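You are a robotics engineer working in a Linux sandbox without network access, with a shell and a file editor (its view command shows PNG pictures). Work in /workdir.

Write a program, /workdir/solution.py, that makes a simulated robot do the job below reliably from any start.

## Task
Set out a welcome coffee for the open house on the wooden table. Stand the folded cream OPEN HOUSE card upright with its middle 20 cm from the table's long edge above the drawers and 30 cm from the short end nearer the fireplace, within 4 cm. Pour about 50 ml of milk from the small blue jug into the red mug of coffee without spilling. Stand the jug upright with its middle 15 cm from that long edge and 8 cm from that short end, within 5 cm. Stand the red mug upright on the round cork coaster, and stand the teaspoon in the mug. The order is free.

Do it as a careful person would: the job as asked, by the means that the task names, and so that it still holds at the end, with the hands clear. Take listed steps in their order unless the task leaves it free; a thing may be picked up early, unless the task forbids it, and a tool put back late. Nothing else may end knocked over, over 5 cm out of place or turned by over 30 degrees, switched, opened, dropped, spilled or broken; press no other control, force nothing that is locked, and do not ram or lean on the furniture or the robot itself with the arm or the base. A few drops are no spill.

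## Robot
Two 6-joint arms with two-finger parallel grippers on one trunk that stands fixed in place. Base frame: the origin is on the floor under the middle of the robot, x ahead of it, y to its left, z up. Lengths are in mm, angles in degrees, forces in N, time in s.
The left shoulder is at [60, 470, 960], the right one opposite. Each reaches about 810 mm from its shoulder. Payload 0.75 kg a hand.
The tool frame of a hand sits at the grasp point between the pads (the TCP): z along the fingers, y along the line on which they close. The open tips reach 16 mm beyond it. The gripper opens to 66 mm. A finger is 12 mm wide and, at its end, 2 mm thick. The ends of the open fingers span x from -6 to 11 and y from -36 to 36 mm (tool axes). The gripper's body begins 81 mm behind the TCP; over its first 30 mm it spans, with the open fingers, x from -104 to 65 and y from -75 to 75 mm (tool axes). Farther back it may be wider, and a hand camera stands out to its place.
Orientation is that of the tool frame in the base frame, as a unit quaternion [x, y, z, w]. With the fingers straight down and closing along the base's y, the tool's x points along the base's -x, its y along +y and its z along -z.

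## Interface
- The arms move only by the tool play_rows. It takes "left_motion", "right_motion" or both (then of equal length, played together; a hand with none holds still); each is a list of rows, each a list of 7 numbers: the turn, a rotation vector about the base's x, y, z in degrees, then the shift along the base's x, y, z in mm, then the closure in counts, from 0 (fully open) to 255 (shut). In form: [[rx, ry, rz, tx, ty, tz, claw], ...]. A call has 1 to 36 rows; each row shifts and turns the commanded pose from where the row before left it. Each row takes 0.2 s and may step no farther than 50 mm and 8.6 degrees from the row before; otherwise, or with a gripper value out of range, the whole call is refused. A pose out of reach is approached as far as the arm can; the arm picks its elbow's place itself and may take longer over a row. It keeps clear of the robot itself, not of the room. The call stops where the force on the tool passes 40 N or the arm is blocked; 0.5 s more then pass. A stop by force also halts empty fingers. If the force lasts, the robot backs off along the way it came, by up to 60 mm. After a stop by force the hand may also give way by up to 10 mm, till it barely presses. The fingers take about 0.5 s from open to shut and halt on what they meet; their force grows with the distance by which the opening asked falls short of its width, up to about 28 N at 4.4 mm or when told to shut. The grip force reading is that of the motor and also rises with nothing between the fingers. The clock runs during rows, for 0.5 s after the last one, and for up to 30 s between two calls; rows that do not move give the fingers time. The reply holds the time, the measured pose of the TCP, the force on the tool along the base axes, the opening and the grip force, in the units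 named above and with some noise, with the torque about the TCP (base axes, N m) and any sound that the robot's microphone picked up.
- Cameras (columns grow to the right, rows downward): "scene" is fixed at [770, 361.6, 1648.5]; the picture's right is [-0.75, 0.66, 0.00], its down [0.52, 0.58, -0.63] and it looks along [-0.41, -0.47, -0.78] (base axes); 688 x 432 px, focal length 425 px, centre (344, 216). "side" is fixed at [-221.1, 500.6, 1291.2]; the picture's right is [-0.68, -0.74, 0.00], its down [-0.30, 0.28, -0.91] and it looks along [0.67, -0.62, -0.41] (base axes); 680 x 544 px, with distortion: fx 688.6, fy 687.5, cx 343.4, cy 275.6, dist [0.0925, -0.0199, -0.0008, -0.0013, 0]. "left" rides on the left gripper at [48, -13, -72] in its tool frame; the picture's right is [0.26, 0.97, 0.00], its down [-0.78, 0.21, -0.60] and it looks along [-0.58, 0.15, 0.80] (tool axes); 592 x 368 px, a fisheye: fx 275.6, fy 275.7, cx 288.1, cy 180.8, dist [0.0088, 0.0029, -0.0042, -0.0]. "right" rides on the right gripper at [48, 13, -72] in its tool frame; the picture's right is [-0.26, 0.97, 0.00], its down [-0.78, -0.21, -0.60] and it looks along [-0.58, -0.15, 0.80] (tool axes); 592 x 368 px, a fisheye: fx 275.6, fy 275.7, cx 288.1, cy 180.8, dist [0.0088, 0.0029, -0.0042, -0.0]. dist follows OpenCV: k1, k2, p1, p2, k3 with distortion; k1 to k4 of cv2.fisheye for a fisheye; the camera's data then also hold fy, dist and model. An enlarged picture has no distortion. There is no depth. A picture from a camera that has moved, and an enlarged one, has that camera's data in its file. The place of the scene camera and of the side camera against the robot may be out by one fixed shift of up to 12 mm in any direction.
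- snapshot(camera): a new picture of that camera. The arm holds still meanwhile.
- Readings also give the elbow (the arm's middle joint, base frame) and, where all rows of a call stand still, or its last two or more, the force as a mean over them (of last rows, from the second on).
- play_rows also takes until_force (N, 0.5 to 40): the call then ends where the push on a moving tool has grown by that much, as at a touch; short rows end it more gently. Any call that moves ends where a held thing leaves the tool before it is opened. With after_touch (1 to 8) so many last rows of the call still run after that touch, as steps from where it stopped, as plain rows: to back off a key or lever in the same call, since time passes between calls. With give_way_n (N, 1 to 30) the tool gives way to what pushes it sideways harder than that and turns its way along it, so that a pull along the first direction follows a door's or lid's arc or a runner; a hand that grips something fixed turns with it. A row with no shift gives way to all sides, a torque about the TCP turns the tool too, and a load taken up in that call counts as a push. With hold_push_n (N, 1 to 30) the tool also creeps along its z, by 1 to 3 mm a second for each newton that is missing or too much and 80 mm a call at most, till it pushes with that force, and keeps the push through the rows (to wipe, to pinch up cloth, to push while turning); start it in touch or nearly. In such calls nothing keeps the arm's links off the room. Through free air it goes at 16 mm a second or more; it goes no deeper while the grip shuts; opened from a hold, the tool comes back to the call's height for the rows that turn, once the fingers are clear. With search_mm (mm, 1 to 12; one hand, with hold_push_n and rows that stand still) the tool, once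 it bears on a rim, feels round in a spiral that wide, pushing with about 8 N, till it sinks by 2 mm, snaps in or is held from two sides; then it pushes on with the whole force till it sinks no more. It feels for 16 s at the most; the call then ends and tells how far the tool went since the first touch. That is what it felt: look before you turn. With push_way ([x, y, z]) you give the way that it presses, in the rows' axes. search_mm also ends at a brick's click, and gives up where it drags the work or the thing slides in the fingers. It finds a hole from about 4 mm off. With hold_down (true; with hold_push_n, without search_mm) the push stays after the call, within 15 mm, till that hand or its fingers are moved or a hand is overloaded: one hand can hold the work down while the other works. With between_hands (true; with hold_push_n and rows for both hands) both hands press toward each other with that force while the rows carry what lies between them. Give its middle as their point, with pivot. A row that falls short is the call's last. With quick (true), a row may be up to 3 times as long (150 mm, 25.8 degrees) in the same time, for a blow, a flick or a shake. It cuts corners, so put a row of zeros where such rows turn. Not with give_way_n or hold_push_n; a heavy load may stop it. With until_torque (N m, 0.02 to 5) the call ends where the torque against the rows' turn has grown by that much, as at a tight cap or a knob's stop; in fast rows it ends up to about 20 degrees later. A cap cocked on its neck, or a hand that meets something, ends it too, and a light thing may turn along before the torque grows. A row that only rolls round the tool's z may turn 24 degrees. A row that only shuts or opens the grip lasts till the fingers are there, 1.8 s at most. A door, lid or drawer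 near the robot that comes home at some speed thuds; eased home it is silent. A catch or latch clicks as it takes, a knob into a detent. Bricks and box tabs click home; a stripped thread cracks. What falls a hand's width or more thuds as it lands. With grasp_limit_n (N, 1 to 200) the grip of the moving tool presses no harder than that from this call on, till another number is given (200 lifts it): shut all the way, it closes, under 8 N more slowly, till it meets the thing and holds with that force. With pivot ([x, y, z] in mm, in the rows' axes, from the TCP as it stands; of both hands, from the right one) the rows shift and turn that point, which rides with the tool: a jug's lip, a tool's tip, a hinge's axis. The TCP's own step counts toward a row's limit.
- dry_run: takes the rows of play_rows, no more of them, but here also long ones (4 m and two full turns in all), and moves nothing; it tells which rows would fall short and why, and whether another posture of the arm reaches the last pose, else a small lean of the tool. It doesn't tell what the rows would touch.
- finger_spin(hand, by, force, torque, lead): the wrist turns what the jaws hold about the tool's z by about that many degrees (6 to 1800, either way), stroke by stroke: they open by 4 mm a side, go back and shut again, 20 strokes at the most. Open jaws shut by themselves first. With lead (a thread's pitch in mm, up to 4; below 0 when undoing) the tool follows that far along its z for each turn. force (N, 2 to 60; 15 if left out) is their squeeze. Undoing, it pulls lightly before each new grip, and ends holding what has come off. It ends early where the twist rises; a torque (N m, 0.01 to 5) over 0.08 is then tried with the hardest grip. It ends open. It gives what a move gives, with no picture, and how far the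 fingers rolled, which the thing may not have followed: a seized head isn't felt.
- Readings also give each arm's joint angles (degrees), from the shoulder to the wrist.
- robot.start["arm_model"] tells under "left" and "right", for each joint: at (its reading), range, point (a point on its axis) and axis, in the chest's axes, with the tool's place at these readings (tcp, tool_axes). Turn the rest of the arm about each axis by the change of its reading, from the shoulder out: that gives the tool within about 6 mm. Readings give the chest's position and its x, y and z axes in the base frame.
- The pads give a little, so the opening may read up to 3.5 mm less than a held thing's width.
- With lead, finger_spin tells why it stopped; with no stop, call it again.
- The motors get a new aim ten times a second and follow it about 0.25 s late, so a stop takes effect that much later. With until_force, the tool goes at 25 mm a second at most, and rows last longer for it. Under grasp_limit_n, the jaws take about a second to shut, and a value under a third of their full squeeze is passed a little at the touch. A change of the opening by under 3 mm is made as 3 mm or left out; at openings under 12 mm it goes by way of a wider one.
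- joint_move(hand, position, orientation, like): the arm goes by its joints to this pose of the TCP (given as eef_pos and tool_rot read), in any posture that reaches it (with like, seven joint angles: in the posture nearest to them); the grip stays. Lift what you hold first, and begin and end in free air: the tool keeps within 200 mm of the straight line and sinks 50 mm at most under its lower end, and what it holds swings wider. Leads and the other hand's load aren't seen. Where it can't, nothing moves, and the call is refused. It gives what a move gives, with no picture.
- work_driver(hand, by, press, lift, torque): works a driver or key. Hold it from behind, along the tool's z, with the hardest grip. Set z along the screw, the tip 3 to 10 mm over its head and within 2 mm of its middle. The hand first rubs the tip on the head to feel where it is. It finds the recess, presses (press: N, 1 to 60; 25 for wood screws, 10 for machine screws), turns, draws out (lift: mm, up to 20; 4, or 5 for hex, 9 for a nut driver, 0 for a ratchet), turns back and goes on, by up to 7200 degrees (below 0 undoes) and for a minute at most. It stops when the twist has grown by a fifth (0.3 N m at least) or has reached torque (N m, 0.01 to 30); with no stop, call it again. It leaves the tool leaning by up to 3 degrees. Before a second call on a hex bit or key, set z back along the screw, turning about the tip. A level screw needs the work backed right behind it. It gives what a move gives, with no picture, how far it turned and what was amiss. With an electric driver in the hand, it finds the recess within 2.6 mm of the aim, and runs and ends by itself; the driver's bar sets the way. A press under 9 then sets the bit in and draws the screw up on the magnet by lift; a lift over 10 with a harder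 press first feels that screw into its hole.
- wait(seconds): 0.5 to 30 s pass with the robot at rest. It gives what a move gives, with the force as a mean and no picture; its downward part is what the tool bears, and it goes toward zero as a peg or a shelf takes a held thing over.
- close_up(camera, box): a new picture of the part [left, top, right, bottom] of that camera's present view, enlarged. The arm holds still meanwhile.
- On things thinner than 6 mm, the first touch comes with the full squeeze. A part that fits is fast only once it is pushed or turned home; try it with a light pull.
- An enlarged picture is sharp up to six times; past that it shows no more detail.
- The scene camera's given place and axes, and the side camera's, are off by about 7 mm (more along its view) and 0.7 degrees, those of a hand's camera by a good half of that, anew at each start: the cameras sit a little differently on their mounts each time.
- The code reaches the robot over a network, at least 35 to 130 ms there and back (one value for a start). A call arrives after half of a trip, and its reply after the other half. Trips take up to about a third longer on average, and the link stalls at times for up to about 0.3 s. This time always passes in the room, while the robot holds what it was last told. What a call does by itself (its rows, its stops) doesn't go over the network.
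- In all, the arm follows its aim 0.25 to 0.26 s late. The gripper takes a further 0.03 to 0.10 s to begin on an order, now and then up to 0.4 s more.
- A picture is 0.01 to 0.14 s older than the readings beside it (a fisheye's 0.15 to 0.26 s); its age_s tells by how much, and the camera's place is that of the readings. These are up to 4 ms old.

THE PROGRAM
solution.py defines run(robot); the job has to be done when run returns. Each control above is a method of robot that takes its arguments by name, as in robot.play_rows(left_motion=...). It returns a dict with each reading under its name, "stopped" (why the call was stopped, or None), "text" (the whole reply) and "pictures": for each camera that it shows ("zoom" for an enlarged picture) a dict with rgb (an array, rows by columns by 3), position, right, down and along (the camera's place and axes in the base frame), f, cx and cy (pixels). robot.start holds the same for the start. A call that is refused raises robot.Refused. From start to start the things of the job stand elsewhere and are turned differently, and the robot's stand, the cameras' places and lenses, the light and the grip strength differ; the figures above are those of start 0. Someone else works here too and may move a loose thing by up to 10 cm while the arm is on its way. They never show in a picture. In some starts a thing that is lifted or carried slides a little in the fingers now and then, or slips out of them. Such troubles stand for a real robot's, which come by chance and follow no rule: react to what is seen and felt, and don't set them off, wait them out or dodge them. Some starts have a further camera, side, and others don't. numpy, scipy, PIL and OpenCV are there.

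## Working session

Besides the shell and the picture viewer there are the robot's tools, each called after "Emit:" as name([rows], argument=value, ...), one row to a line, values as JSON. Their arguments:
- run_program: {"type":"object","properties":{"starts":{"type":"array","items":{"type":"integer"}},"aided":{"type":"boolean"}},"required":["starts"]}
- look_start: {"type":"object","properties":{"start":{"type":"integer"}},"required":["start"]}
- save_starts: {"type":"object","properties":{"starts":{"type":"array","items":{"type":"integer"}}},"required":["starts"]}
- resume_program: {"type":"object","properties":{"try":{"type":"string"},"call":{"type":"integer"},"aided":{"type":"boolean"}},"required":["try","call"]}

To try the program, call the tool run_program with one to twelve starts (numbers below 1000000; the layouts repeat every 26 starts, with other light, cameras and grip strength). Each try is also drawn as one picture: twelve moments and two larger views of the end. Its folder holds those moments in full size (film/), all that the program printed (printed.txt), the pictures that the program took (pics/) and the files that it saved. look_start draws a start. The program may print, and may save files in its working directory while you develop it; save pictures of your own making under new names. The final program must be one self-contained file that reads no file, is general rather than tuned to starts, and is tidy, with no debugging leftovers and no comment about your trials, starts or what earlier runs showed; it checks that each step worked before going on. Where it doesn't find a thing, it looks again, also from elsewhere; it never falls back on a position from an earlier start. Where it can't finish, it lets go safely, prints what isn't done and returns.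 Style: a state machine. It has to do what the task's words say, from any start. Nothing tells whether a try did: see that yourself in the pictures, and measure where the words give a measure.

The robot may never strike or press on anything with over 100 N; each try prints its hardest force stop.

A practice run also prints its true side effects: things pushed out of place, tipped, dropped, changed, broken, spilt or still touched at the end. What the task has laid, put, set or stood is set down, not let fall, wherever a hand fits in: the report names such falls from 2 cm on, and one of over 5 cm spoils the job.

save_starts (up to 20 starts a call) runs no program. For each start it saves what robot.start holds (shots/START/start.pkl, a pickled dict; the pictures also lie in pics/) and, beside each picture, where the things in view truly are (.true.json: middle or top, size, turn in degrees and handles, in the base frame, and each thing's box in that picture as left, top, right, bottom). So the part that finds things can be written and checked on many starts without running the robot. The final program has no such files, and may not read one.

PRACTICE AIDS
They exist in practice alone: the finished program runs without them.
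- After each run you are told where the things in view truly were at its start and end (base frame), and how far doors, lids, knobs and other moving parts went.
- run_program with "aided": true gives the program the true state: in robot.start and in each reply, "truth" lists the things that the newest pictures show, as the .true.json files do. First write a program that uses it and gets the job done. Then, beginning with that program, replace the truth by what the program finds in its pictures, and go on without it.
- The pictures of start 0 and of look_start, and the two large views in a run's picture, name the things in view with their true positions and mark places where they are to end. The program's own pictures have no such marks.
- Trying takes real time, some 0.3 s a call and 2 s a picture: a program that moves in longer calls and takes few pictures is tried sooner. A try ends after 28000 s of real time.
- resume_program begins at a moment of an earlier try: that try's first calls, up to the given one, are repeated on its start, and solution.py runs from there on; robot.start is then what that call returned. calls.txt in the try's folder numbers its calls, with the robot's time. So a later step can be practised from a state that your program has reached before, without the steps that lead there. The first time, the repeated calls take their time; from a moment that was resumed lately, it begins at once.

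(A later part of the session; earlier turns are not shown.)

```bash
cd /workdir; mkdir -p dev; cat > dev/summ.py <<'E'
import pickle, json, numpy as np, glob
for i in range(40):
    s=pickle.load(open(f'shots/{i}/start.pkl','rb'))
    th={}
    for f in glob.glob(f'shots/{i}/pics/*.true.json'):
        for t in json.load(open(f))['things']:
            if 'centre' in t: th[t['name']]=t
    print(i, list(s['pictures']), 'L',s['left_eef_pos'],'R',s['right_eef_pos'], 'chest', s['chest position'], 'scene', s['pictures']['scene']['position'], s['pictures']['scene']['along'], s['pictures']['scene']['f'])
    for n,t in th.items():
        print('    ',n,t['centre'],t.get('size'),t.get('yaw'),t.get('handles'), t.get('own_corners',''))
E
python3 dev/summ.py | head -200
```

```text
0 ['scene', 'right', 'left', 'side'] L [340.5, 243.4, 1061.8] R [363.9, -672.1, 1076.6] chest [0.1, 0.0, 959.9] scene [ 770.   361.6 1648.5] [-0.4148 -0.4692 -0.7796] 424.8
     open house sign [566.0, -91.0, 788.0] [90.0, 46.0, 55.0] 117.0 [[566.0, -91.0, 808.0]] 
     milk jug [381.0, 126.0, 810.0] [115.0, 75.0, 100.0] 45.0 [[418.0, 164.0, 824.0]] 
     mug [454.0, 41.0, 807.0] [116.0, 78.0, 95.0] 135.0 [[416.0, 79.0, 815.0]] 
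     teaspoon [502.0, 233.0, 767.0] [140.0, 29.0, 14.0] 135.0 [[516.0, 220.0, 767.0]] 
     coaster [523.0, 127.0, 763.0] [100.0, 100.0, 6.0] 45.0 None 
     sign-in sheet [674.0, 307.0, 763.0] None None None [[499.0, 285.0, 763.0], [652.0, 132.0, 764.0], [849.0, 329.0, 764.0], [697.0, 482.0, 764.0]]
1 ['scene', 'right', 'left', 'side'] L [387.9, 332.3, 1083.2] R [290.5, -1.5, 1058.4] chest [-0.1, -0.1, 960.0] scene [ 767.3  473.7 1455.3] [-0.5124 -0.4874 -0.7071] 547.8
     open house sign [521.0, -9.0, 788.0] [90.0, 46.0, 55.0] -14.0 [[521.0, -9.0, 808.0]] 
     milk jug [257.0, 185.0, 810.0] [115.0, 75.0, 100.0] 131.0 [[222.0, 225.0, 824.0]] 
     mug [388.0, 71.0, 807.0] [116.0, 78.0, 95.0] 53.0 [[420.0, 114.0, 815.0]] 
     teaspoon [431.0, 304.0, 767.0] [140.0, 29.0, 14.0] 135.0 [[445.0, 290.0, 767.0]] 
     coaster [453.0, 198.0, 763.0] [100.0, 100.0, 6.0] 45.0 None 
     sign-in sheet [603.0, 377.0, 763.0] None None None [[428.0, 355.0, 763.0], [581.0, 202.0, 764.0], [778.0, 399.0, 764.0], [626.0, 552.0, 764.0]]
     clipboard [615.0, 389.0, 769.0] [320.0, 230.0, 18.0] 45.0 None 
2 ['scene', 'right', 'left', 'side'] L [302.0, 290.0, 1173.8] R [289.5, -21.3, 1060.0] chest [-0.0, -0.0, 960.0] scene [ 865.6   49.3 1534.7] [-0.6391  0.1443 -0.7555] 545.0
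     open house sign [468.0, 35.0, 788.0] [90.0, 46.0, 55.0] 46.0 [[468.0, 35.0, 808.0]] 
     milk jug [345.0, 232.0, 810.0] [115.0, 75.0, 100.0] 45.0 [[383.0, 270.0, 824.0]] 
     mug [401.0, 114.0, 807.0] [116.0, 78.0, 95.0] 52.0 [[435.0, 156.0, 815.0]] 
     teaspoon [467.0, 339.0, 767.0] [140.0, 29.0, 14.0] 135.0 [[481.0, 326.0, 767.0]] 
     coaster [488.0, 233.0, 763.0] [100.0, 100.0, 6.0] 45.0 None 
3 ['scene', 'right', 'left', 'side'] L [348.6, 333.2, 1104.0] R [288.6, -32.3, 1059.4] chest [0.2, -0.2, 959.8] scene [ 313.8 -574.1 1328.2] [ 0.0097  0.8606 -0.5092] 586.5
     open house sign [478.0, -54.0, 788.0] [90.0, 46.0, 55.0] 140.0 [[478.0, -54.0, 808.0]] 
     milk jug [269.0, 179.0, 810.0] [115.0, 75.0, 100.0] -141.0 [[228.0, 145.0, 824.0]] 
     mug [380.0, 108.0, 807.0] [116.0, 78.0, 95.0] -48.0 [[417.0, 68.0, 815.0]] 
     teaspoon [431.0, 304.0, 767.0] [140.0, 29.0, 14.0] 135.0 [[445.0, 290.0, 767.0]] 
     coaster [453.0, 198.0, 763.0] [100.0, 100.0, 6.0] 45.0 None 
     sign-in sheet [603.0, 377.0, 763.0] None None None [[428.0, 355.0, 763.0], [581.0, 202.0, 764.0], [778.0, 399.0, 764.0], [626.0, 552.0, 764.0]]
     clipboard [615.0, 389.0, 769.0] [320.0, 230.0, 18.0] 45.0 None 
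4 ['scene', 'right', 'left', 'side'] L [357.1, 218.6, 1061.5] R [286.0, -46.6, 1059.7] chest [0.1, -0.1, 960.1] scene [ 930.8 -244.7 1847. ] [-0.5131  0.2702 -0.8147] 593.5
     open house sign [551.0, -50.0, 788.0] [90.0, 46.0, 55.0] 2.0 [[551.0, -50.0, 808.0]] 
     milk jug [267.0, 143.0, 810.0] [115.0, 75.0, 100.0] 59.0 [[294.0, 188.0, 824.0]] 
     mug [355.0, 35.0, 807.0] [116.0, 78.0, 95.0] 49.0 [[390.0, 76.0, 815.0]] 
     teaspoon [431.0, 233.0, 767.0] [140.0, 29.0, 14.0] 135.0 [[445.0, 220.0, 767.0]] 
     coaster [453.0, 127.0, 763.0] [100.0, 100.0, 6.0] 45.0 None 
     sign-in sheet [603.0, 307.0, 763.0] None None None [[428.0, 285.0, 763.0], [581.0, 132.0, 764.0], [778.0, 329.0, 764.0], [626.0, 482.0, 764.0]]
     clipboard [615.0, 318.0, 769.0] [320.0, 230.0, 18.0] 45.0 None 
5 ['scene', 'right', 'left', 'side'] L [329.5, 257.8, 1105.0] R [287.3, -40.2, 1059.4] chest [-0.0, -0.1, 960.0] scene [ 986.7  313.7 1328. ] [-0.7938 -0.2893 -0.5349] 593.5
     open house sign [533.0, -60.0, 788.0] [90.0, 46.0, 55.0] 23.0 [[533.0, -60.0, 808.0]] 
     milk jug [310.0, 197.0, 810.0] [115.0, 75.0, 100.0] 45.0 [[348.0, 234.0, 824.0]] 
     mug [392.0, 75.0, 807.0] [116.0, 78.0, 95.0] -48.0 [[428.0, 35.0, 815.0]] 
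     teaspoon [431.0, 304.0, 767.0] [140.0, 29.0, 14.0] 135.0 [[445.0, 290.0, 767.0]] 
     coaster [453.0, 198.0, 763.0] [100.0, 100.0, 6.0] 45.0 None 
6 ['scene', 'right', 'left', 'side'] L [310.0, 280.1, 1095.1] R [399.1, -602.0, 1047.9] chest [0.0, 0.0, 959.8] scene [ 714.2 -528.1 1709.9] [-0.4241  0.3827 -0.8208] 503.4
     open house sign [548.0, 5.0, 788.0] [90.0, 46.0, 55.0] 120.0 [[548.0, 5.0, 808.0]] 
     milk jug [287.0, 227.0, 810.0] [115.0, 75.0, 100.0] 59.0 [[315.0, 273.0, 824.0]] 
     mug [348.0, 101.0, 807.0] [116.0, 78.0, 95.0] -37.0 [[391.0, 69.0, 815.0]] 
     teaspoon [431.0, 304.0, 767.0] [140.0, 29.0, 14.0] 135.0 [[445.0, 290.0, 767.0]] 
     coaster [453.0, 198.0, 763.0] [100.0, 100.0, 6.0] 45.0 None 
7 ['scene', 'right', 'left', 'side'] L [396.6, 469.8, 1109.3] R [287.7, -337.7, 1113.7] chest [-0.1, 0.1, 960.0] scene [ 572.6 -610.5 1523.4] [-0.2887  0.5872 -0.7562] 526.7
     open house sign [383.0, -368.0, 788.0] [90.0, 46.0, 55.0] 159.0 [[383.0, -368.0, 808.0]] 
     milk jug [313.0, -42.0, 810.0] [115.0, 75.0, 100.0] -3.0 [[366.0, -45.0, 824.0]] 
     mug [314.0, -205.0, 807.0] [116.0, 78.0, 95.0] -102.0 [[303.0, -257.0, 815.0]] 
     teaspoon [520.0, -90.0, 767.0] [140.0, 29.0, 14.0] 90.0 [[520.0, -109.0, 767.0]] 
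     coaster [460.0, -180.0, 763.0] [100.0, 100.0, 6.0] 0.0 None 
8 ['scene', 'right', 'left', 'side'] L [392.0, 321.5, 1092.6] R [288.2, -28.8, 1059.3] chest [0.1, -0.1, 959.9] scene [ 863.9  186.9 1481.6] [-0.6911 -0.0889 -0.7173] 547.6
     open house sign [474.0, -49.0, 788.0] [90.0, 46.0, 55.0] -42.0 [[474.0, -49.0, 808.0]] 
     milk jug [274.0, 204.0, 810.0] [115.0, 75.0, 100.0] 39.0 [[315.0, 238.0, 824.0]] 
     mug [394.0, 53.0, 807.0] [116.0, 78.0, 95.0] 108.0 [[377.0, 104.0, 815.0]] 
     teaspoon [431.0, 304.0, 767.0] [140.0, 29.0, 14.0] 135.0 [[445.0, 290.0, 767.0]] 
     coaster [453.0, 198.0, 763.0] [100.0, 100.0, 6.0] 45.0 None 
     sign-in sheet [603.0, 377.0, 763.0] None None None [[428.0, 355.0, 763.0], [581.0, 202.0, 764.0], [778.0, 399.0, 764.0], [626.0, 552.0, 764.0]]
     clipboard [615.0, 389.0, 769.0] [320.0, 230.0, 18.0] 45.0 None 
9 ['scene', 'right', 'left', 'side'] L [315.2, 275.9, 1147.3] R [289.6, -7.8, 1059.5] chest [-0.0, -0.2, 960.0] scene [ 508.1  603.8 1497.2] [-0.2345 -0.5817 -0.7789] 526.8
     open house sign [494.0, -35.0, 788.0] [90.0, 46.0, 55.0] -76.0 [[494.0, -35.0, 808.0]] 
     milk jug [287.0, 182.0, 810.0] [115.0, 75.0, 100.0] 41.0 [[327.0, 218.0, 824.0]] 
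     mug [366.0, 86.0, 807.0] [116.0, 78.0, 95.0] -164.0 [[314.0, 71.0, 815.0]] 
     teaspoon [431.0, 304.0, 767.0] [140.0, 29.0, 14.0] 135.0 [[445.0, 290.0, 767.0]] 
     coaster [453.0, 198.0, 763.0] [100.0, 100.0, 6.0] 45.0 None 
10 ['scene', 'right', 'left', 'side'] L [339.6, 244.5, 1061.4] R [287.4, -37.4, 1060.2] chest [-0.0, -0.1, 960.0] scene [ 704.8  535.4 1427.8] [-0.4513 -0.5568 -0.6974] 517.4
     open house sign [496.0, -23.0, 788.0] [90.0, 46.0, 55.0] 44.0 [[496.0, -23.0, 808.0]] 
     milk jug [269.0, 182.0, 810.0] [115.0, 75.0, 100.0] 132.0 [[233.0, 221.0, 824.0]] 
     mug [395.0, 64.0, 807.0] [116.0, 78.0, 95.0] 83.0 [[401.0, 117.0, 815.0]] 
     teaspoon [431.0, 304.0, 767.0] [140.0, 29.0, 14.0] 135.0 [[445.0, 290.0, 767.0]] 
     coaster [453.0, 198.0, 763.0] [100.0, 100.0, 6.0] 45.0 None 
     sign-in sheet [603.0, 377.0, 763.0] None None None [[428.0, 355.0, 763.0], [581.0, 202.0, 764.0], [778.0, 399.0, 764.0], [626.0, 552.0, 764.0]]
     clipboard [615.0, 389.0, 769.0] [320.0, 230.0, 18.0] 45.0 None 
11 ['scene', 'right', 'left', 'side'] L [290.3, 11.7, 1060.1] R [313.4, -277.8, 1148.3] chest [-0.0, -0.1, 960.0] scene [ 274.6 -704.2 1491.2] [-0.0036  0.6692 -0.743 ] 585.5
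     open house sign [323.0, -362.0, 788.0] [90.0, 46.0, 55.0] -177.0 [[323.0, -362.0, 808.0]] 
     milk jug [356.0, -56.0, 810.0] [115.0, 75.0, 100.0] 14.0 [[408.0, -43.0, 824.0]] 
     mug [341.0, -188.0, 807.0] [116.0, 78.0, 95.0] -107.0 [[325.0, -239.0, 815.0]] 
     teaspoon [520.0, -90.0, 767.0] [140.0, 29.0, 14.0] 90.0 [[520.0, -109.0, 767.0]] 
     coaster [460.0, -180.0, 763.0] [100.0, 100.0, 6.0] 0.0 None 
12 ['scene', 'right', 'left', 'side'] L [343.0, 307.1, 1133.8] R [289.2, -21.2, 1059.1] chest [0.0, -0.0, 959.6] scene [ -67.3  298.4 1537. ] [ 0.5701 -0.2721 -0.7752] 588.5
     open house sign [482.0, -13.0, 788.0] [90.0, 46.0, 55.0] -67.0 [[482.0, -13.0, 808.0]] 
     milk jug [310.0, 197.0, 810.0] [115.0, 75.0, 100.0] 45.0 [[348.0, 234.0, 824.0]] 
     mug [366.0, 90.0, 807.0] [116.0, 78.0, 95.0] -166.0 [[314.0, 78.0, 815.0]] 
     teaspoon [431.0, 304.0, 767.0] [140.0, 29.0, 14.0] 135.0 [[445.0, 290.0, 767.0]] 
     coaster [453.0, 198.0, 763.0] [100.0, 100.0, 6.0] 45.0 None 
13 ['scene', 'right', 'left', 'side'] L [305.1, 286.6, 1155.7] R [396.2, -610.1, 1047.8] chest [0.0, 0.1, 959.9] scene [1136.1  -15.9 1512. ] [-0.7738 -0.121  -0.6218] 550.9
     open house sign [598.0, 33.0, 788.0] [90.0, 46.0, 55.0] -19.0 [[598.0, 33.0, 808.0]] 
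     milk jug [269.0, 191.0, 810.0] [115.0, 75.0, 100.0] 93.0 [[266.0, 245.0, 824.0]] 
     mug [389.0, 90.0, 807.0] [116.0, 78.0, 95.0] -31.0 [[435.0, 62.0, 815.0]] 
     teaspoon [431.0, 304.0, 767.0] [140.0, 29.0, 14.0] 135.0 [[445.0, 290.0, 767.0]] 
     coaster [453.0, 198.0, 763.0] [100.0, 100.0, 6.0] 45.0 None 
14 ['scene', 'right', 'left', 'side'] L [339.1, 244.9, 1102.2] R [380.7, -641.7, 1048.5] chest [-0.1, -0.2, 960.1] scene [ 967.5  374.8 1541.5] [-0.5935 -0.4542 -0.6644] 569.2
     open house sign [569.0, -89.0, 788.0] [90.0, 46.0, 55.0] -25.0 [[569.0, -89.0, 808.0]] 
     milk jug [266.0, 226.0, 810.0] [115.0, 75.0, 100.0] 44.0 [[305.0, 263.0, 824.0]] 
     mug [475.0, 4.0, 807.0] [116.0, 78.0, 95.0] -125.0 [[444.0, -40.0, 815.0]] 
     teaspoon [431.0, 304.0, 767.0] [140.0, 29.0, 14.0] 135.0 [[445.0, 290.0, 767.0]] 
     coaster [453.0, 198.0, 763.0] [100.0, 100.0, 6.0] 45.0 None 
15 ['scene', 'right', 'left', 'side'] L [367.4, 450.3, 1126.7] R [395.9, -470.9, 1036.9] chest [-0.1, -0.2, 960.1] scene [1228.2 -623.7 1672.6] [-0.7057  0.4521 -0.5455] 593.5
     open house sign [549.0, 53.0, 788.0] [90.0, 46.0, 55.0] 13.0 [[549.0, 53.0, 808.0]] 
     milk jug [310.0, 267.0, 810.0] [115.0, 75.0, 100.0] 45.0 [[348.0, 305.0, 824.0]] 
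     mug [371.0, 160.0, 807.0] [116.0, 78.0, 95.0] 14.0 [[423.0, 173.0, 815.0]] 
     teaspoon [431.0, 375.0, 767.0] [140.0, 29.0, 14.0] 135.0 [[445.0, 361.0, 767.0]] 
     coaster [453.0, 269.0, 763.0] [100.0, 100.0, 6.0] 45.0 None 
     sign-in sheet [603.0, 448.0, 763.0] None None None [[428.0, 426.0, 763.0], [581.0, 273.0, 764.0], [778.0, 470.0, 764.0], [626.0, 623.0, 764.0]]
     clipboard [615.0, 460.0, 769.0] [320.0, 230.0, 18.0] 45.0 None 
16 ['scene', 'right', 'left', 'side'] L [366.4, 343.9, 1062.6] R [390.8, -621.7, 1049.9] chest [-0.1, 0.0, 959.9] scene [ 952.5  -76.8 1696.2] [-0.6077 -0.0524 -0.7925] 501.6
     open house sign [583.0, 20.0, 788.0] [90.0, 46.0, 55.0] -111.0 [[583.0, 20.0, 808.0]] 
     milk jug [270.0, 182.0, 810.0] [115.0, 75.0, 100.0] -149.0 [[224.0, 154.0, 824.0]] 
     mug [377.0, 69.0, 807.0] [116.0, 78.0, 95.0] 127.0 [[344.0, 112.0, 815.0]] 
     teaspoon [431.0, 304.0, 767.0] [140.0, 29.0, 14.0] 135.0 [[445.0, 290.0, 767.0]] 
     coaster [453.0, 198.0, 763.0] [100.0, 100.0, 6.0] 45.0 None 
     sign-in sheet [603.0, 377.0, 763.0] None None None [[428.0, 355.0, 763.0], [581.0, 202.0, 764.0], [779.0, 399.0, 764.0], [626.0, 552.0, 764.0]]
     clipboard [615.0, 389.0, 769.0] [320.0, 230.0, 18.0] 45.0 None 
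17 ['scene', 'right', 'left', 'side'] L [282.1, 309.7, 1173.7] R [289.5, -19.5, 1059.3] chest [0.1, -0.1, 959.9] scene [ 647.3 -278.8 1564.2] [-0.4365  0.468  -0.7684] 477.3
     open house sign [487.0, -23.0, 788.0] [90.0, 46.0, 55.0] -145.0 [[487.0, -23.0, 808.0]] 
     milk jug [302.0, 200.0, 810.0] [115.0, 75.0, 100.0] 45.0 [[339.0, 238.0, 824.0]] 
     mug [376.0, 88.0, 807.0] [116.0, 78.0, 95.0] -30.0 [[422.0, 61.0, 815.0]] 
     teaspoon [431.0, 304.0, 767.0] [140.0, 29.0, 14.0] 135.0 [[445.0, 290.0, 767.0]] 
     coaster [453.0, 198.0, 763.0] [100.0, 100.0, 6.0] 45.0 None 
18 ['scene', 'right', 'left', 'side'] L [380.0, 422.8, 1101.7] R [393.7, -615.8, 1046.4] chest [0.1, -0.1, 960.0] scene [1007.3  151.9 1638.8] [-0.6572 -0.1848 -0.7307] 481.2
     open house sign [564.0, -1.0, 788.0] [90.0, 46.0, 55.0] 0.0 [[564.0, -1.0, 808.0]] 
     milk jug [268.0, 192.0, 810.0] [115.0, 75.0, 100.0] 109.0 [[251.0, 242.0, 824.0]] 
     mug [369.0, 69.0, 807.0] [116.0, 78.0, 95.0] -28.0 [[416.0, 44.0, 815.0]] 
     teaspoon [431.0, 304.0, 767.0] [140.0, 29.0, 14.0] 135.0 [[445.0, 290.0, 767.0]] 
     sign-in sheet [603.0, 377.0, 763.0] None None None [[428.0, 355.0, 763.0], [581.0, 202.0, 764.0], [779.0, 399.0, 764.0], [626.0, 552.0, 764.0]]
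     coaster [453.0, 198.0, 763.0] [100.0, 100.0, 6.0] 45.0 None 
     clipboard [615.0, 389.0, 769.0] [320.0, 230.0, 18.0] 45.0 None 
19 ['scene', 'right', 'left', 'side'] L [304.3, 287.6, 1160.3] R [395.8, -470.7, 1036.9] chest [-0.1, 0.2, 960.0] scene [ 647.7 -732.7 1405.5] [-0.3032  0.7883 -0.5354] 593.5
     open house sign [600.0, -28.0, 788.0] [90.0, 46.0, 55.0] -173.0 [[600.0, -28.0, 808.0]] 
     milk jug [256.0, 206.0, 810.0] [115.0, 75.0, 100.0] 37.0 [[299.0, 238.0, 824.0]] 
     mug [326.0, 123.0, 807.0] [116.0, 78.0, 95.0] 53.0 [[358.0, 166.0, 815.0]] 
     teaspoon [431.0, 304.0, 767.0] [140.0, 29.0, 14.0] 135.0 [[445.0, 290.0, 767.0]] 
     coaster [453.0, 198.0, 763.0] [100.0, 100.0, 6.0] 45.0 None 
20 ['scene', 'right', 'left', 'side'] L [363.5, 342.2, 1101.9] R [289.3, -15.7, 1059.5] chest [0.0, -0.3, 959.8] scene [1110.1  -76.6 1708.5] [-0.6926  0.1836 -0.6976] 593.5
     open house sign [500.0, 13.0, 788.0] [90.0, 46.0, 55.0] 158.0 [[500.0, 13.0, 808.0]] 
     milk jug [266.0, 188.0, 810.0] [115.0, 75.0, 100.0] -130.0 [[231.0, 147.0, 824.0]] 
     mug [358.0, 107.0, 807.0] [116.0, 78.0, 95.0] -23.0 [[407.0, 86.0, 815.0]] 
     teaspoon [431.0, 304.0, 767.0] [140.0, 29.0, 14.0] 135.0 [[445.0, 290.0, 767.0]] 
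     coaster [453.0, 198.0, 763.0] [100.0, 100.0, 6.0] 45.0 None 
     sign-in sheet [603.0, 377.0, 763.0] None None None [[428.0, 355.0, 763.0], [581.0, 202.0, 764.0], [778.0, 399.0, 764.0], [626.0, 552.0, 764.0]]
     clipboard [615.0, 389.0, 769.0] [320.0, 230.0, 18.0] 45.0 None 
21 ['scene', 'right', 'left', 'side'] L [369.7, 413.5, 1084.8] R [396.2, -470.8, 1036.9] chest [-0.1, -0.1, 960.0] scene [ -45.4  298.7 1661.2] [ 0.4682 -0.329  -0.8201] 566.9
     open house sign [663.0, 126.0, 788.0] [90.0, 46.0, 55.0] -61.0 [[663.0, 126.0, 808.0]] 
     milk jug [333.0, 244.0, 810.0] [115.0, 75.0, 100.0] 41.0 [[374.0, 279.0, 824.0]] 
     mug [471.0, 60.0, 807.0] [116.0, 78.0, 95.0] -5.0 [[524.0, 55.0, 815.0]] 
     teaspoon [467.0, 339.0, 767.0] [140.0, 29.0, 14.0] 135.0 [[480.0, 326.0, 767.0]] 
     coaster [488.0, 233.0, 763.0] [100.0, 100.0, 6.0] 45.0 None 
     sign-in sheet [639.0, 413.0, 763.0] None None None [[464.0, 391.0, 763.0], [616.0, 238.0, 764.0], [814.0, 435.0, 764.0], [661.0, 588.0, 764.0]]
     clipboard [650.0, 424.0, 769.0] [320.0, 230.0, 18.0] 45.0 None 
22 ['scene', 'right', 'left', 'side'] L [375.0, 324.3, 1099.6] R [395.9, -470.7, 1036.7] chest [-0.1, -0.1, 960.0] scene [-152.1  275.6 1587.2] [ 0.5873 -0.3041 -0.7501] 593.5
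     open house sign [560.0, 47.0, 788.0] [90.0, 46.0, 55.0] -157.0 [[560.0, 47.0, 808.0]] 
     milk jug [314.0, 233.0, 810.0] [115.0, 75.0, 100.0] 73.0 [[330.0, 284.0, 824.0]] 
     mug [414.0, 107.0, 807.0] [116.0, 78.0, 95.0] 59.0 [[441.0, 153.0, 815.0]] 
     teaspoon [467.0, 339.0, 767.0] [140.0, 29.0, 14.0] 135.0 [[480.0, 326.0, 767.0]] 
     coaster [488.0, 233.0, 763.0] [100.0, 100.0, 6.0] 45.0 None 
     sign-in sheet [639.0, 413.0, 763.0] None None None [[464.0, 391.0, 763.0], [616.0, 238.0, 764.0], [814.0, 435.0, 764.0], [661.0, 588.0, 764.0]]
     clipboard [650.0, 424.0, 769.0] [320.0, 230.0, 18.0] 45.0 None 
23 ['scene', 'right', 'left', 'side'] L [332.3, 351.4, 1090.1] R [395.7, -469.8, 1037.0] chest [0.1, 0.1, 960.0] scene [1023.  -294.6 1508.7] [-0.7375  0.2179 -0.6392] 589.2
     open house sign [614.0, 80.0, 788.0] [90.0, 46.0, 55.0] 120.0 [[614.0, 80.0, 808.0]] 
     milk jug [289.0, 284.0, 810.0] [115.0, 75.0, 100.0] -51.0 [[322.0, 243.0, 824.0]] 
     mug [442.0, 84.0, 807.0] [116.0, 78.0, 95.0] -13.0 [[494.0, 71.0, 815.0]] 
     teaspoon [431.0, 375.0, 767.0] [140.0, 29.0, 14.0] 135.0 [[445.0, 361.0, 767.0]] 
     coaster [453.0, 269.0, 763.0] [100.0, 100.0, 6.0] 45.0 None 
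     sign-in sheet [603.0, 448.0, 763.0] None None None [[428.0, 426.0, 763.0], [581.0, 273.0, 764.0], [778.0, 470.0, 764.0], [626.0, 623.0, 764.0]]
24 ['scene', 'right', 'left', 'side'] L [300.9, 338.6, 1185.4] R [290.3, -1.4, 1058.6] chest [-0.1, -0.1, 959.8] scene [ 642.4  654.4 1407.8] [-0.3897 -0.6375 -0.6647] 563.7
     open house sign [461.0, 16.0, 788.0] [90.0, 46.0, 55.0] 57.0 [[461.0, 16.0, 808.0]] 
     milk jug [310.0, 197.0, 810.0] [115.0, 75.0, 100.0] 45.0 [[348.0, 234.0, 824.0]] 
     mug [383.0, 112.0, 807.0] [116.0, 78.0, 95.0] 135.0 [[345.0, 150.0, 815.0]] 
     teaspoon [431.0, 304.0, 767.0] [140.0, 29.0, 14.0] 135.0 [[445.0, 290.0, 767.0]] 
     coaster [453.0, 198.0, 763.0] [100.0, 100.0, 6.0] 45.0 None 
25 ['scene', 'right', 'left', 'side'] L [309.5, 281.9, 1118.1] R [288.5, -30.2, 1060.2] chest [-0.0, -0.0, 959.9] scene [-235.9  430.8 1340.9] [ 0.7501 -0.427  -0.505 ] 593.5
     open house sign [441.0, 32.0, 788.0] [90.0, 46.0, 55.0] -133.0 [[441.0, 32.0, 808.0]] 
     milk jug [257.0, 207.0, 810.0] [115.0, 75.0, 100.0] 45.0 [[294.0, 245.0, 824.0]] 
     mug [383.0, 112.0, 807.0] [116.0, 78.0, 95.0] 135.0 [[345.0, 149.0, 815.0]] 
     teaspoon [431.0, 304.0, 767.0] [140.0, 29.0, 14.0] 135.0 [[445.0, 290.0, 767.0]] 
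     coaster [453.0, 198.0, 763.0] [100.0, 100.0, 6.0] 45.0 None 
26 ['scene', 'right', 'left', 'side'] L [313.0, 165.8, 1107.2] R [363.6, -671.9, 1069.0] chest [0.1, 0.0, 960.0] scene [ 915.6 -794.8 1421.9] [-0.6547  0.5806 -0.4839] 593.5
     open house sign [566.0, -91.0, 788.0] [90.0, 46.0, 55.0] 117.0 [[566.0, -91.0, 808.0]] 
     milk jug [381.0, 126.0, 810.0] [115.0, 75.0, 100.0] 45.0 [[418.0, 164.0, 824.0]] 
     mug [454.0, 41.0, 807.0] [116.0, 78.0, 95.0] 135.0 [[416.0, 79.0, 815.0]] 
     teaspoon [502.0, 233.0, 767.0] [140.0, 29.0, 14.0] 135.0 [[516.0, 220.0, 767.0]] 
     coaster [523.0, 127.0, 763.0] [100.0, 100.0, 6.0] 45.0 None 
27 ['scene', 'right', 'left', 'side'] L [383.6, 400.0, 1126.3] R [391.3, -621.1, 1049.3] chest [-0.0, -0.1, 960.1] scene [1048.8 -540.6 1475.2] [-0.764   0.3771 -0.5236] 534.8
     open house sign [521.0, -9.0, 788.0] [90.0, 46.0, 55.0] -14.0 [[521.0, -9.0, 808.0]] 
     milk jug [257.0, 185.0, 810.0] [115.0, 75.0, 100.0] 131.0 [[222.0, 225.0, 824.0]] 
     mug [388.0, 71.0, 807.0] [116.0, 78.0, 95.0] 53.0 [[420.0, 114.0, 815.0]] 
     teaspoon [431.0, 304.0, 767.0] [140.0, 29.0, 14.0] 135.0 [[445.0, 290.0, 767.0]] 
     coaster [453.0, 198.0, 763.0] [100.0, 100.0, 6.0] 45.0 None 
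     sign-in sheet [603.0, 377.0, 763.0] None None None [[428.0, 355.0, 763.0], [581.0, 202.0, 764.0], [778.0, 399.0, 764.0], [626.0, 552.0, 764.0]]
     clipboard [615.0, 389.0, 769.0] [320.0, 230.0, 18.0] 45.0 None 
28 ['scene', 'right', 'left', 'side'] L [390.5, 395.8, 1119.2] R [289.8, -9.7, 1059.4] chest [-0.2, 0.0, 959.8] scene [ 843.4 -148.4 1436.8] [-0.6423  0.3764 -0.6677] 593.5
     open house sign [468.0, 35.0, 788.0] [90.0, 46.0, 55.0] 46.0 [[468.0, 35.0, 808.0]] 
     milk jug [345.0, 232.0, 810.0] [115.0, 75.0, 100.0] 45.0 [[383.0, 270.0, 824.0]] 
     mug [401.0, 114.0, 807.0] [116.0, 78.0, 95.0] 52.0 [[435.0, 156.0, 815.0]] 
     teaspoon [467.0, 339.0, 767.0] [140.0, 29.0, 14.0] 135.0 [[481.0, 326.0, 767.0]] 
     coaster [488.0, 233.0, 763.0] [100.0, 100.0, 6.0] 45.0 None Exception ignored on flushing sys.stdout:
BrokenPipeError: [Errno 32] Broken pipe
```

```bash
cd /workdir; cat > dev/mont.py <<'E'
import sys, cv2, numpy as np
def mont(files, cols, out, scale=1.0, labels=None):
    ims=[cv2.imread(f) if isinstance(f,str) else f for f in files]
    ims=[cv2.resize(i,None,fx=scale,fy=scale,interpolation=cv2.INTER_AREA if scale<1 else cv2.INTER_CUBIC) for i in ims]
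    h=max(i.shape[0] for i in ims); w=max(i.shape[1] for i in ims)
    rows=(len(ims)+cols-1)//cols
    M=np.zeros((rows*h,cols*w,3),np.uint8)
    for k,i in enumerate(ims):
        r,c=divmod(k,cols); M[r*h:r*h+i.shape[0],c*w:c*w+i.shape[1]]=i
        if labels: cv2.putText(M,str(labels[k]),(c*w+4,r*h+16),0,0.5,(0,255,255),1)
    cv2.imwrite(out,M)
if __name__=='__main__':
    mont(sys.argv[4:],int(sys.argv[2]),sys.argv[1],float(sys.argv[3]),[f[-28:] for f in sys.argv[4:]])
E
python3 dev/mont.py dev/m1.png 3 0.9 shots/{1,2,3,4,5,6,7,8,9,10,11,12}/pics/000_scene.png
```

```text
(no output)
```

View /workdir/dev/m1.png

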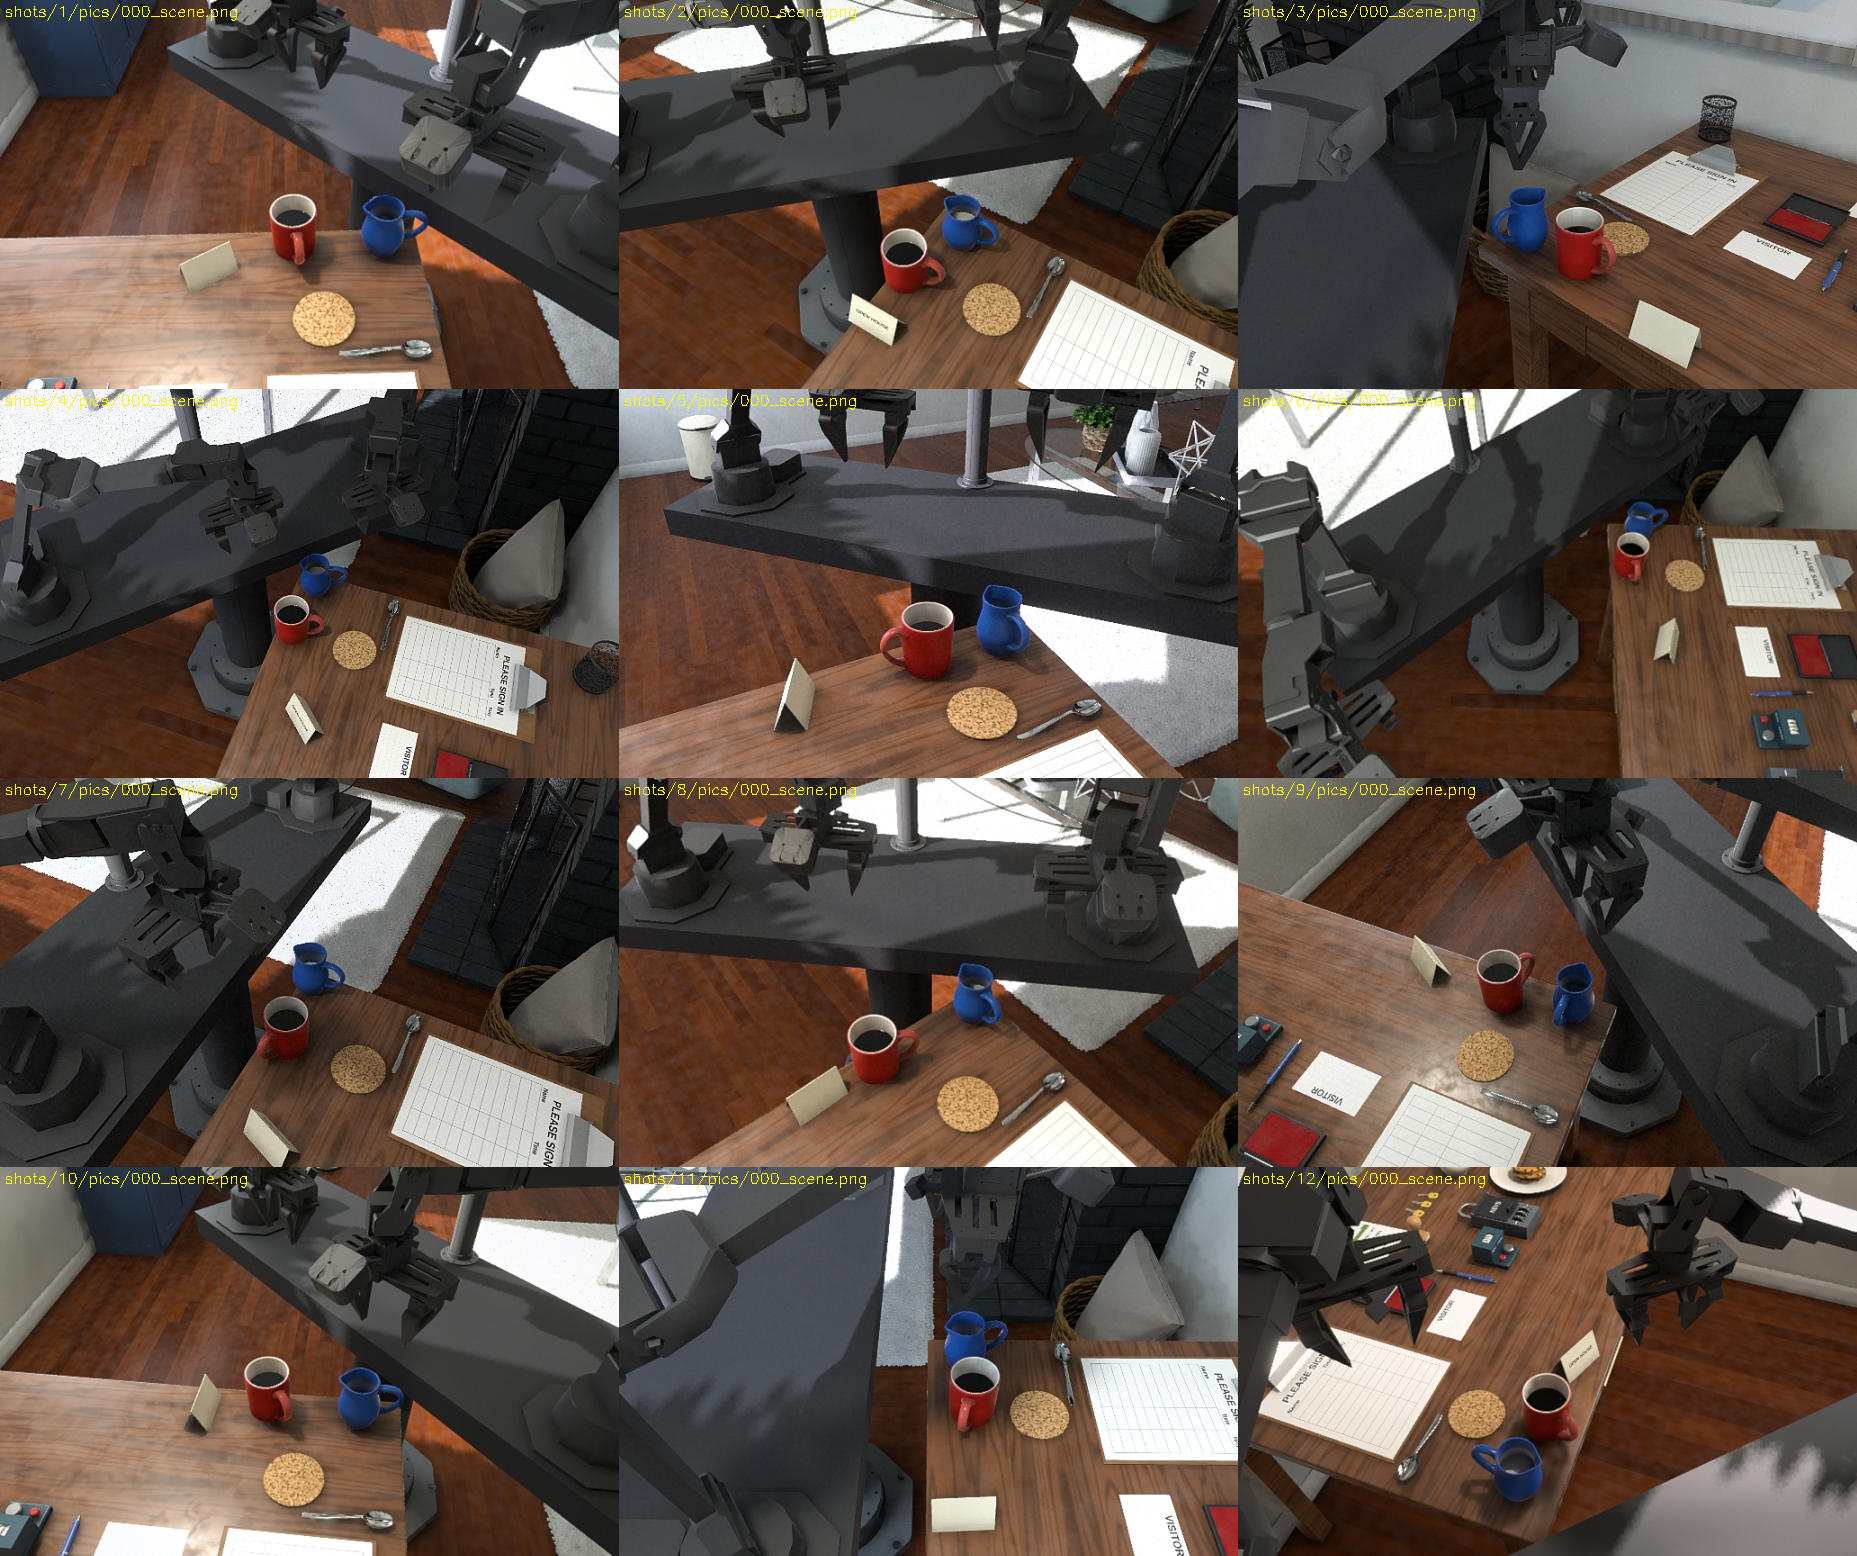

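```bash
cd /workdir; python3 dev/mont.py dev/m1.png 4 0.7 shots/{13,14,15,16,17,18,19,20,21,22,23,24,25,26,27,28,29,30,31,32}/pics/000_scene.png; python3 dev/mont.py dev/m2.png 4 0.6 shots/{1,2,3,4,7,11,15,21,26,27,33,37}/pics/000_side.png
```

```text
(no output)
```

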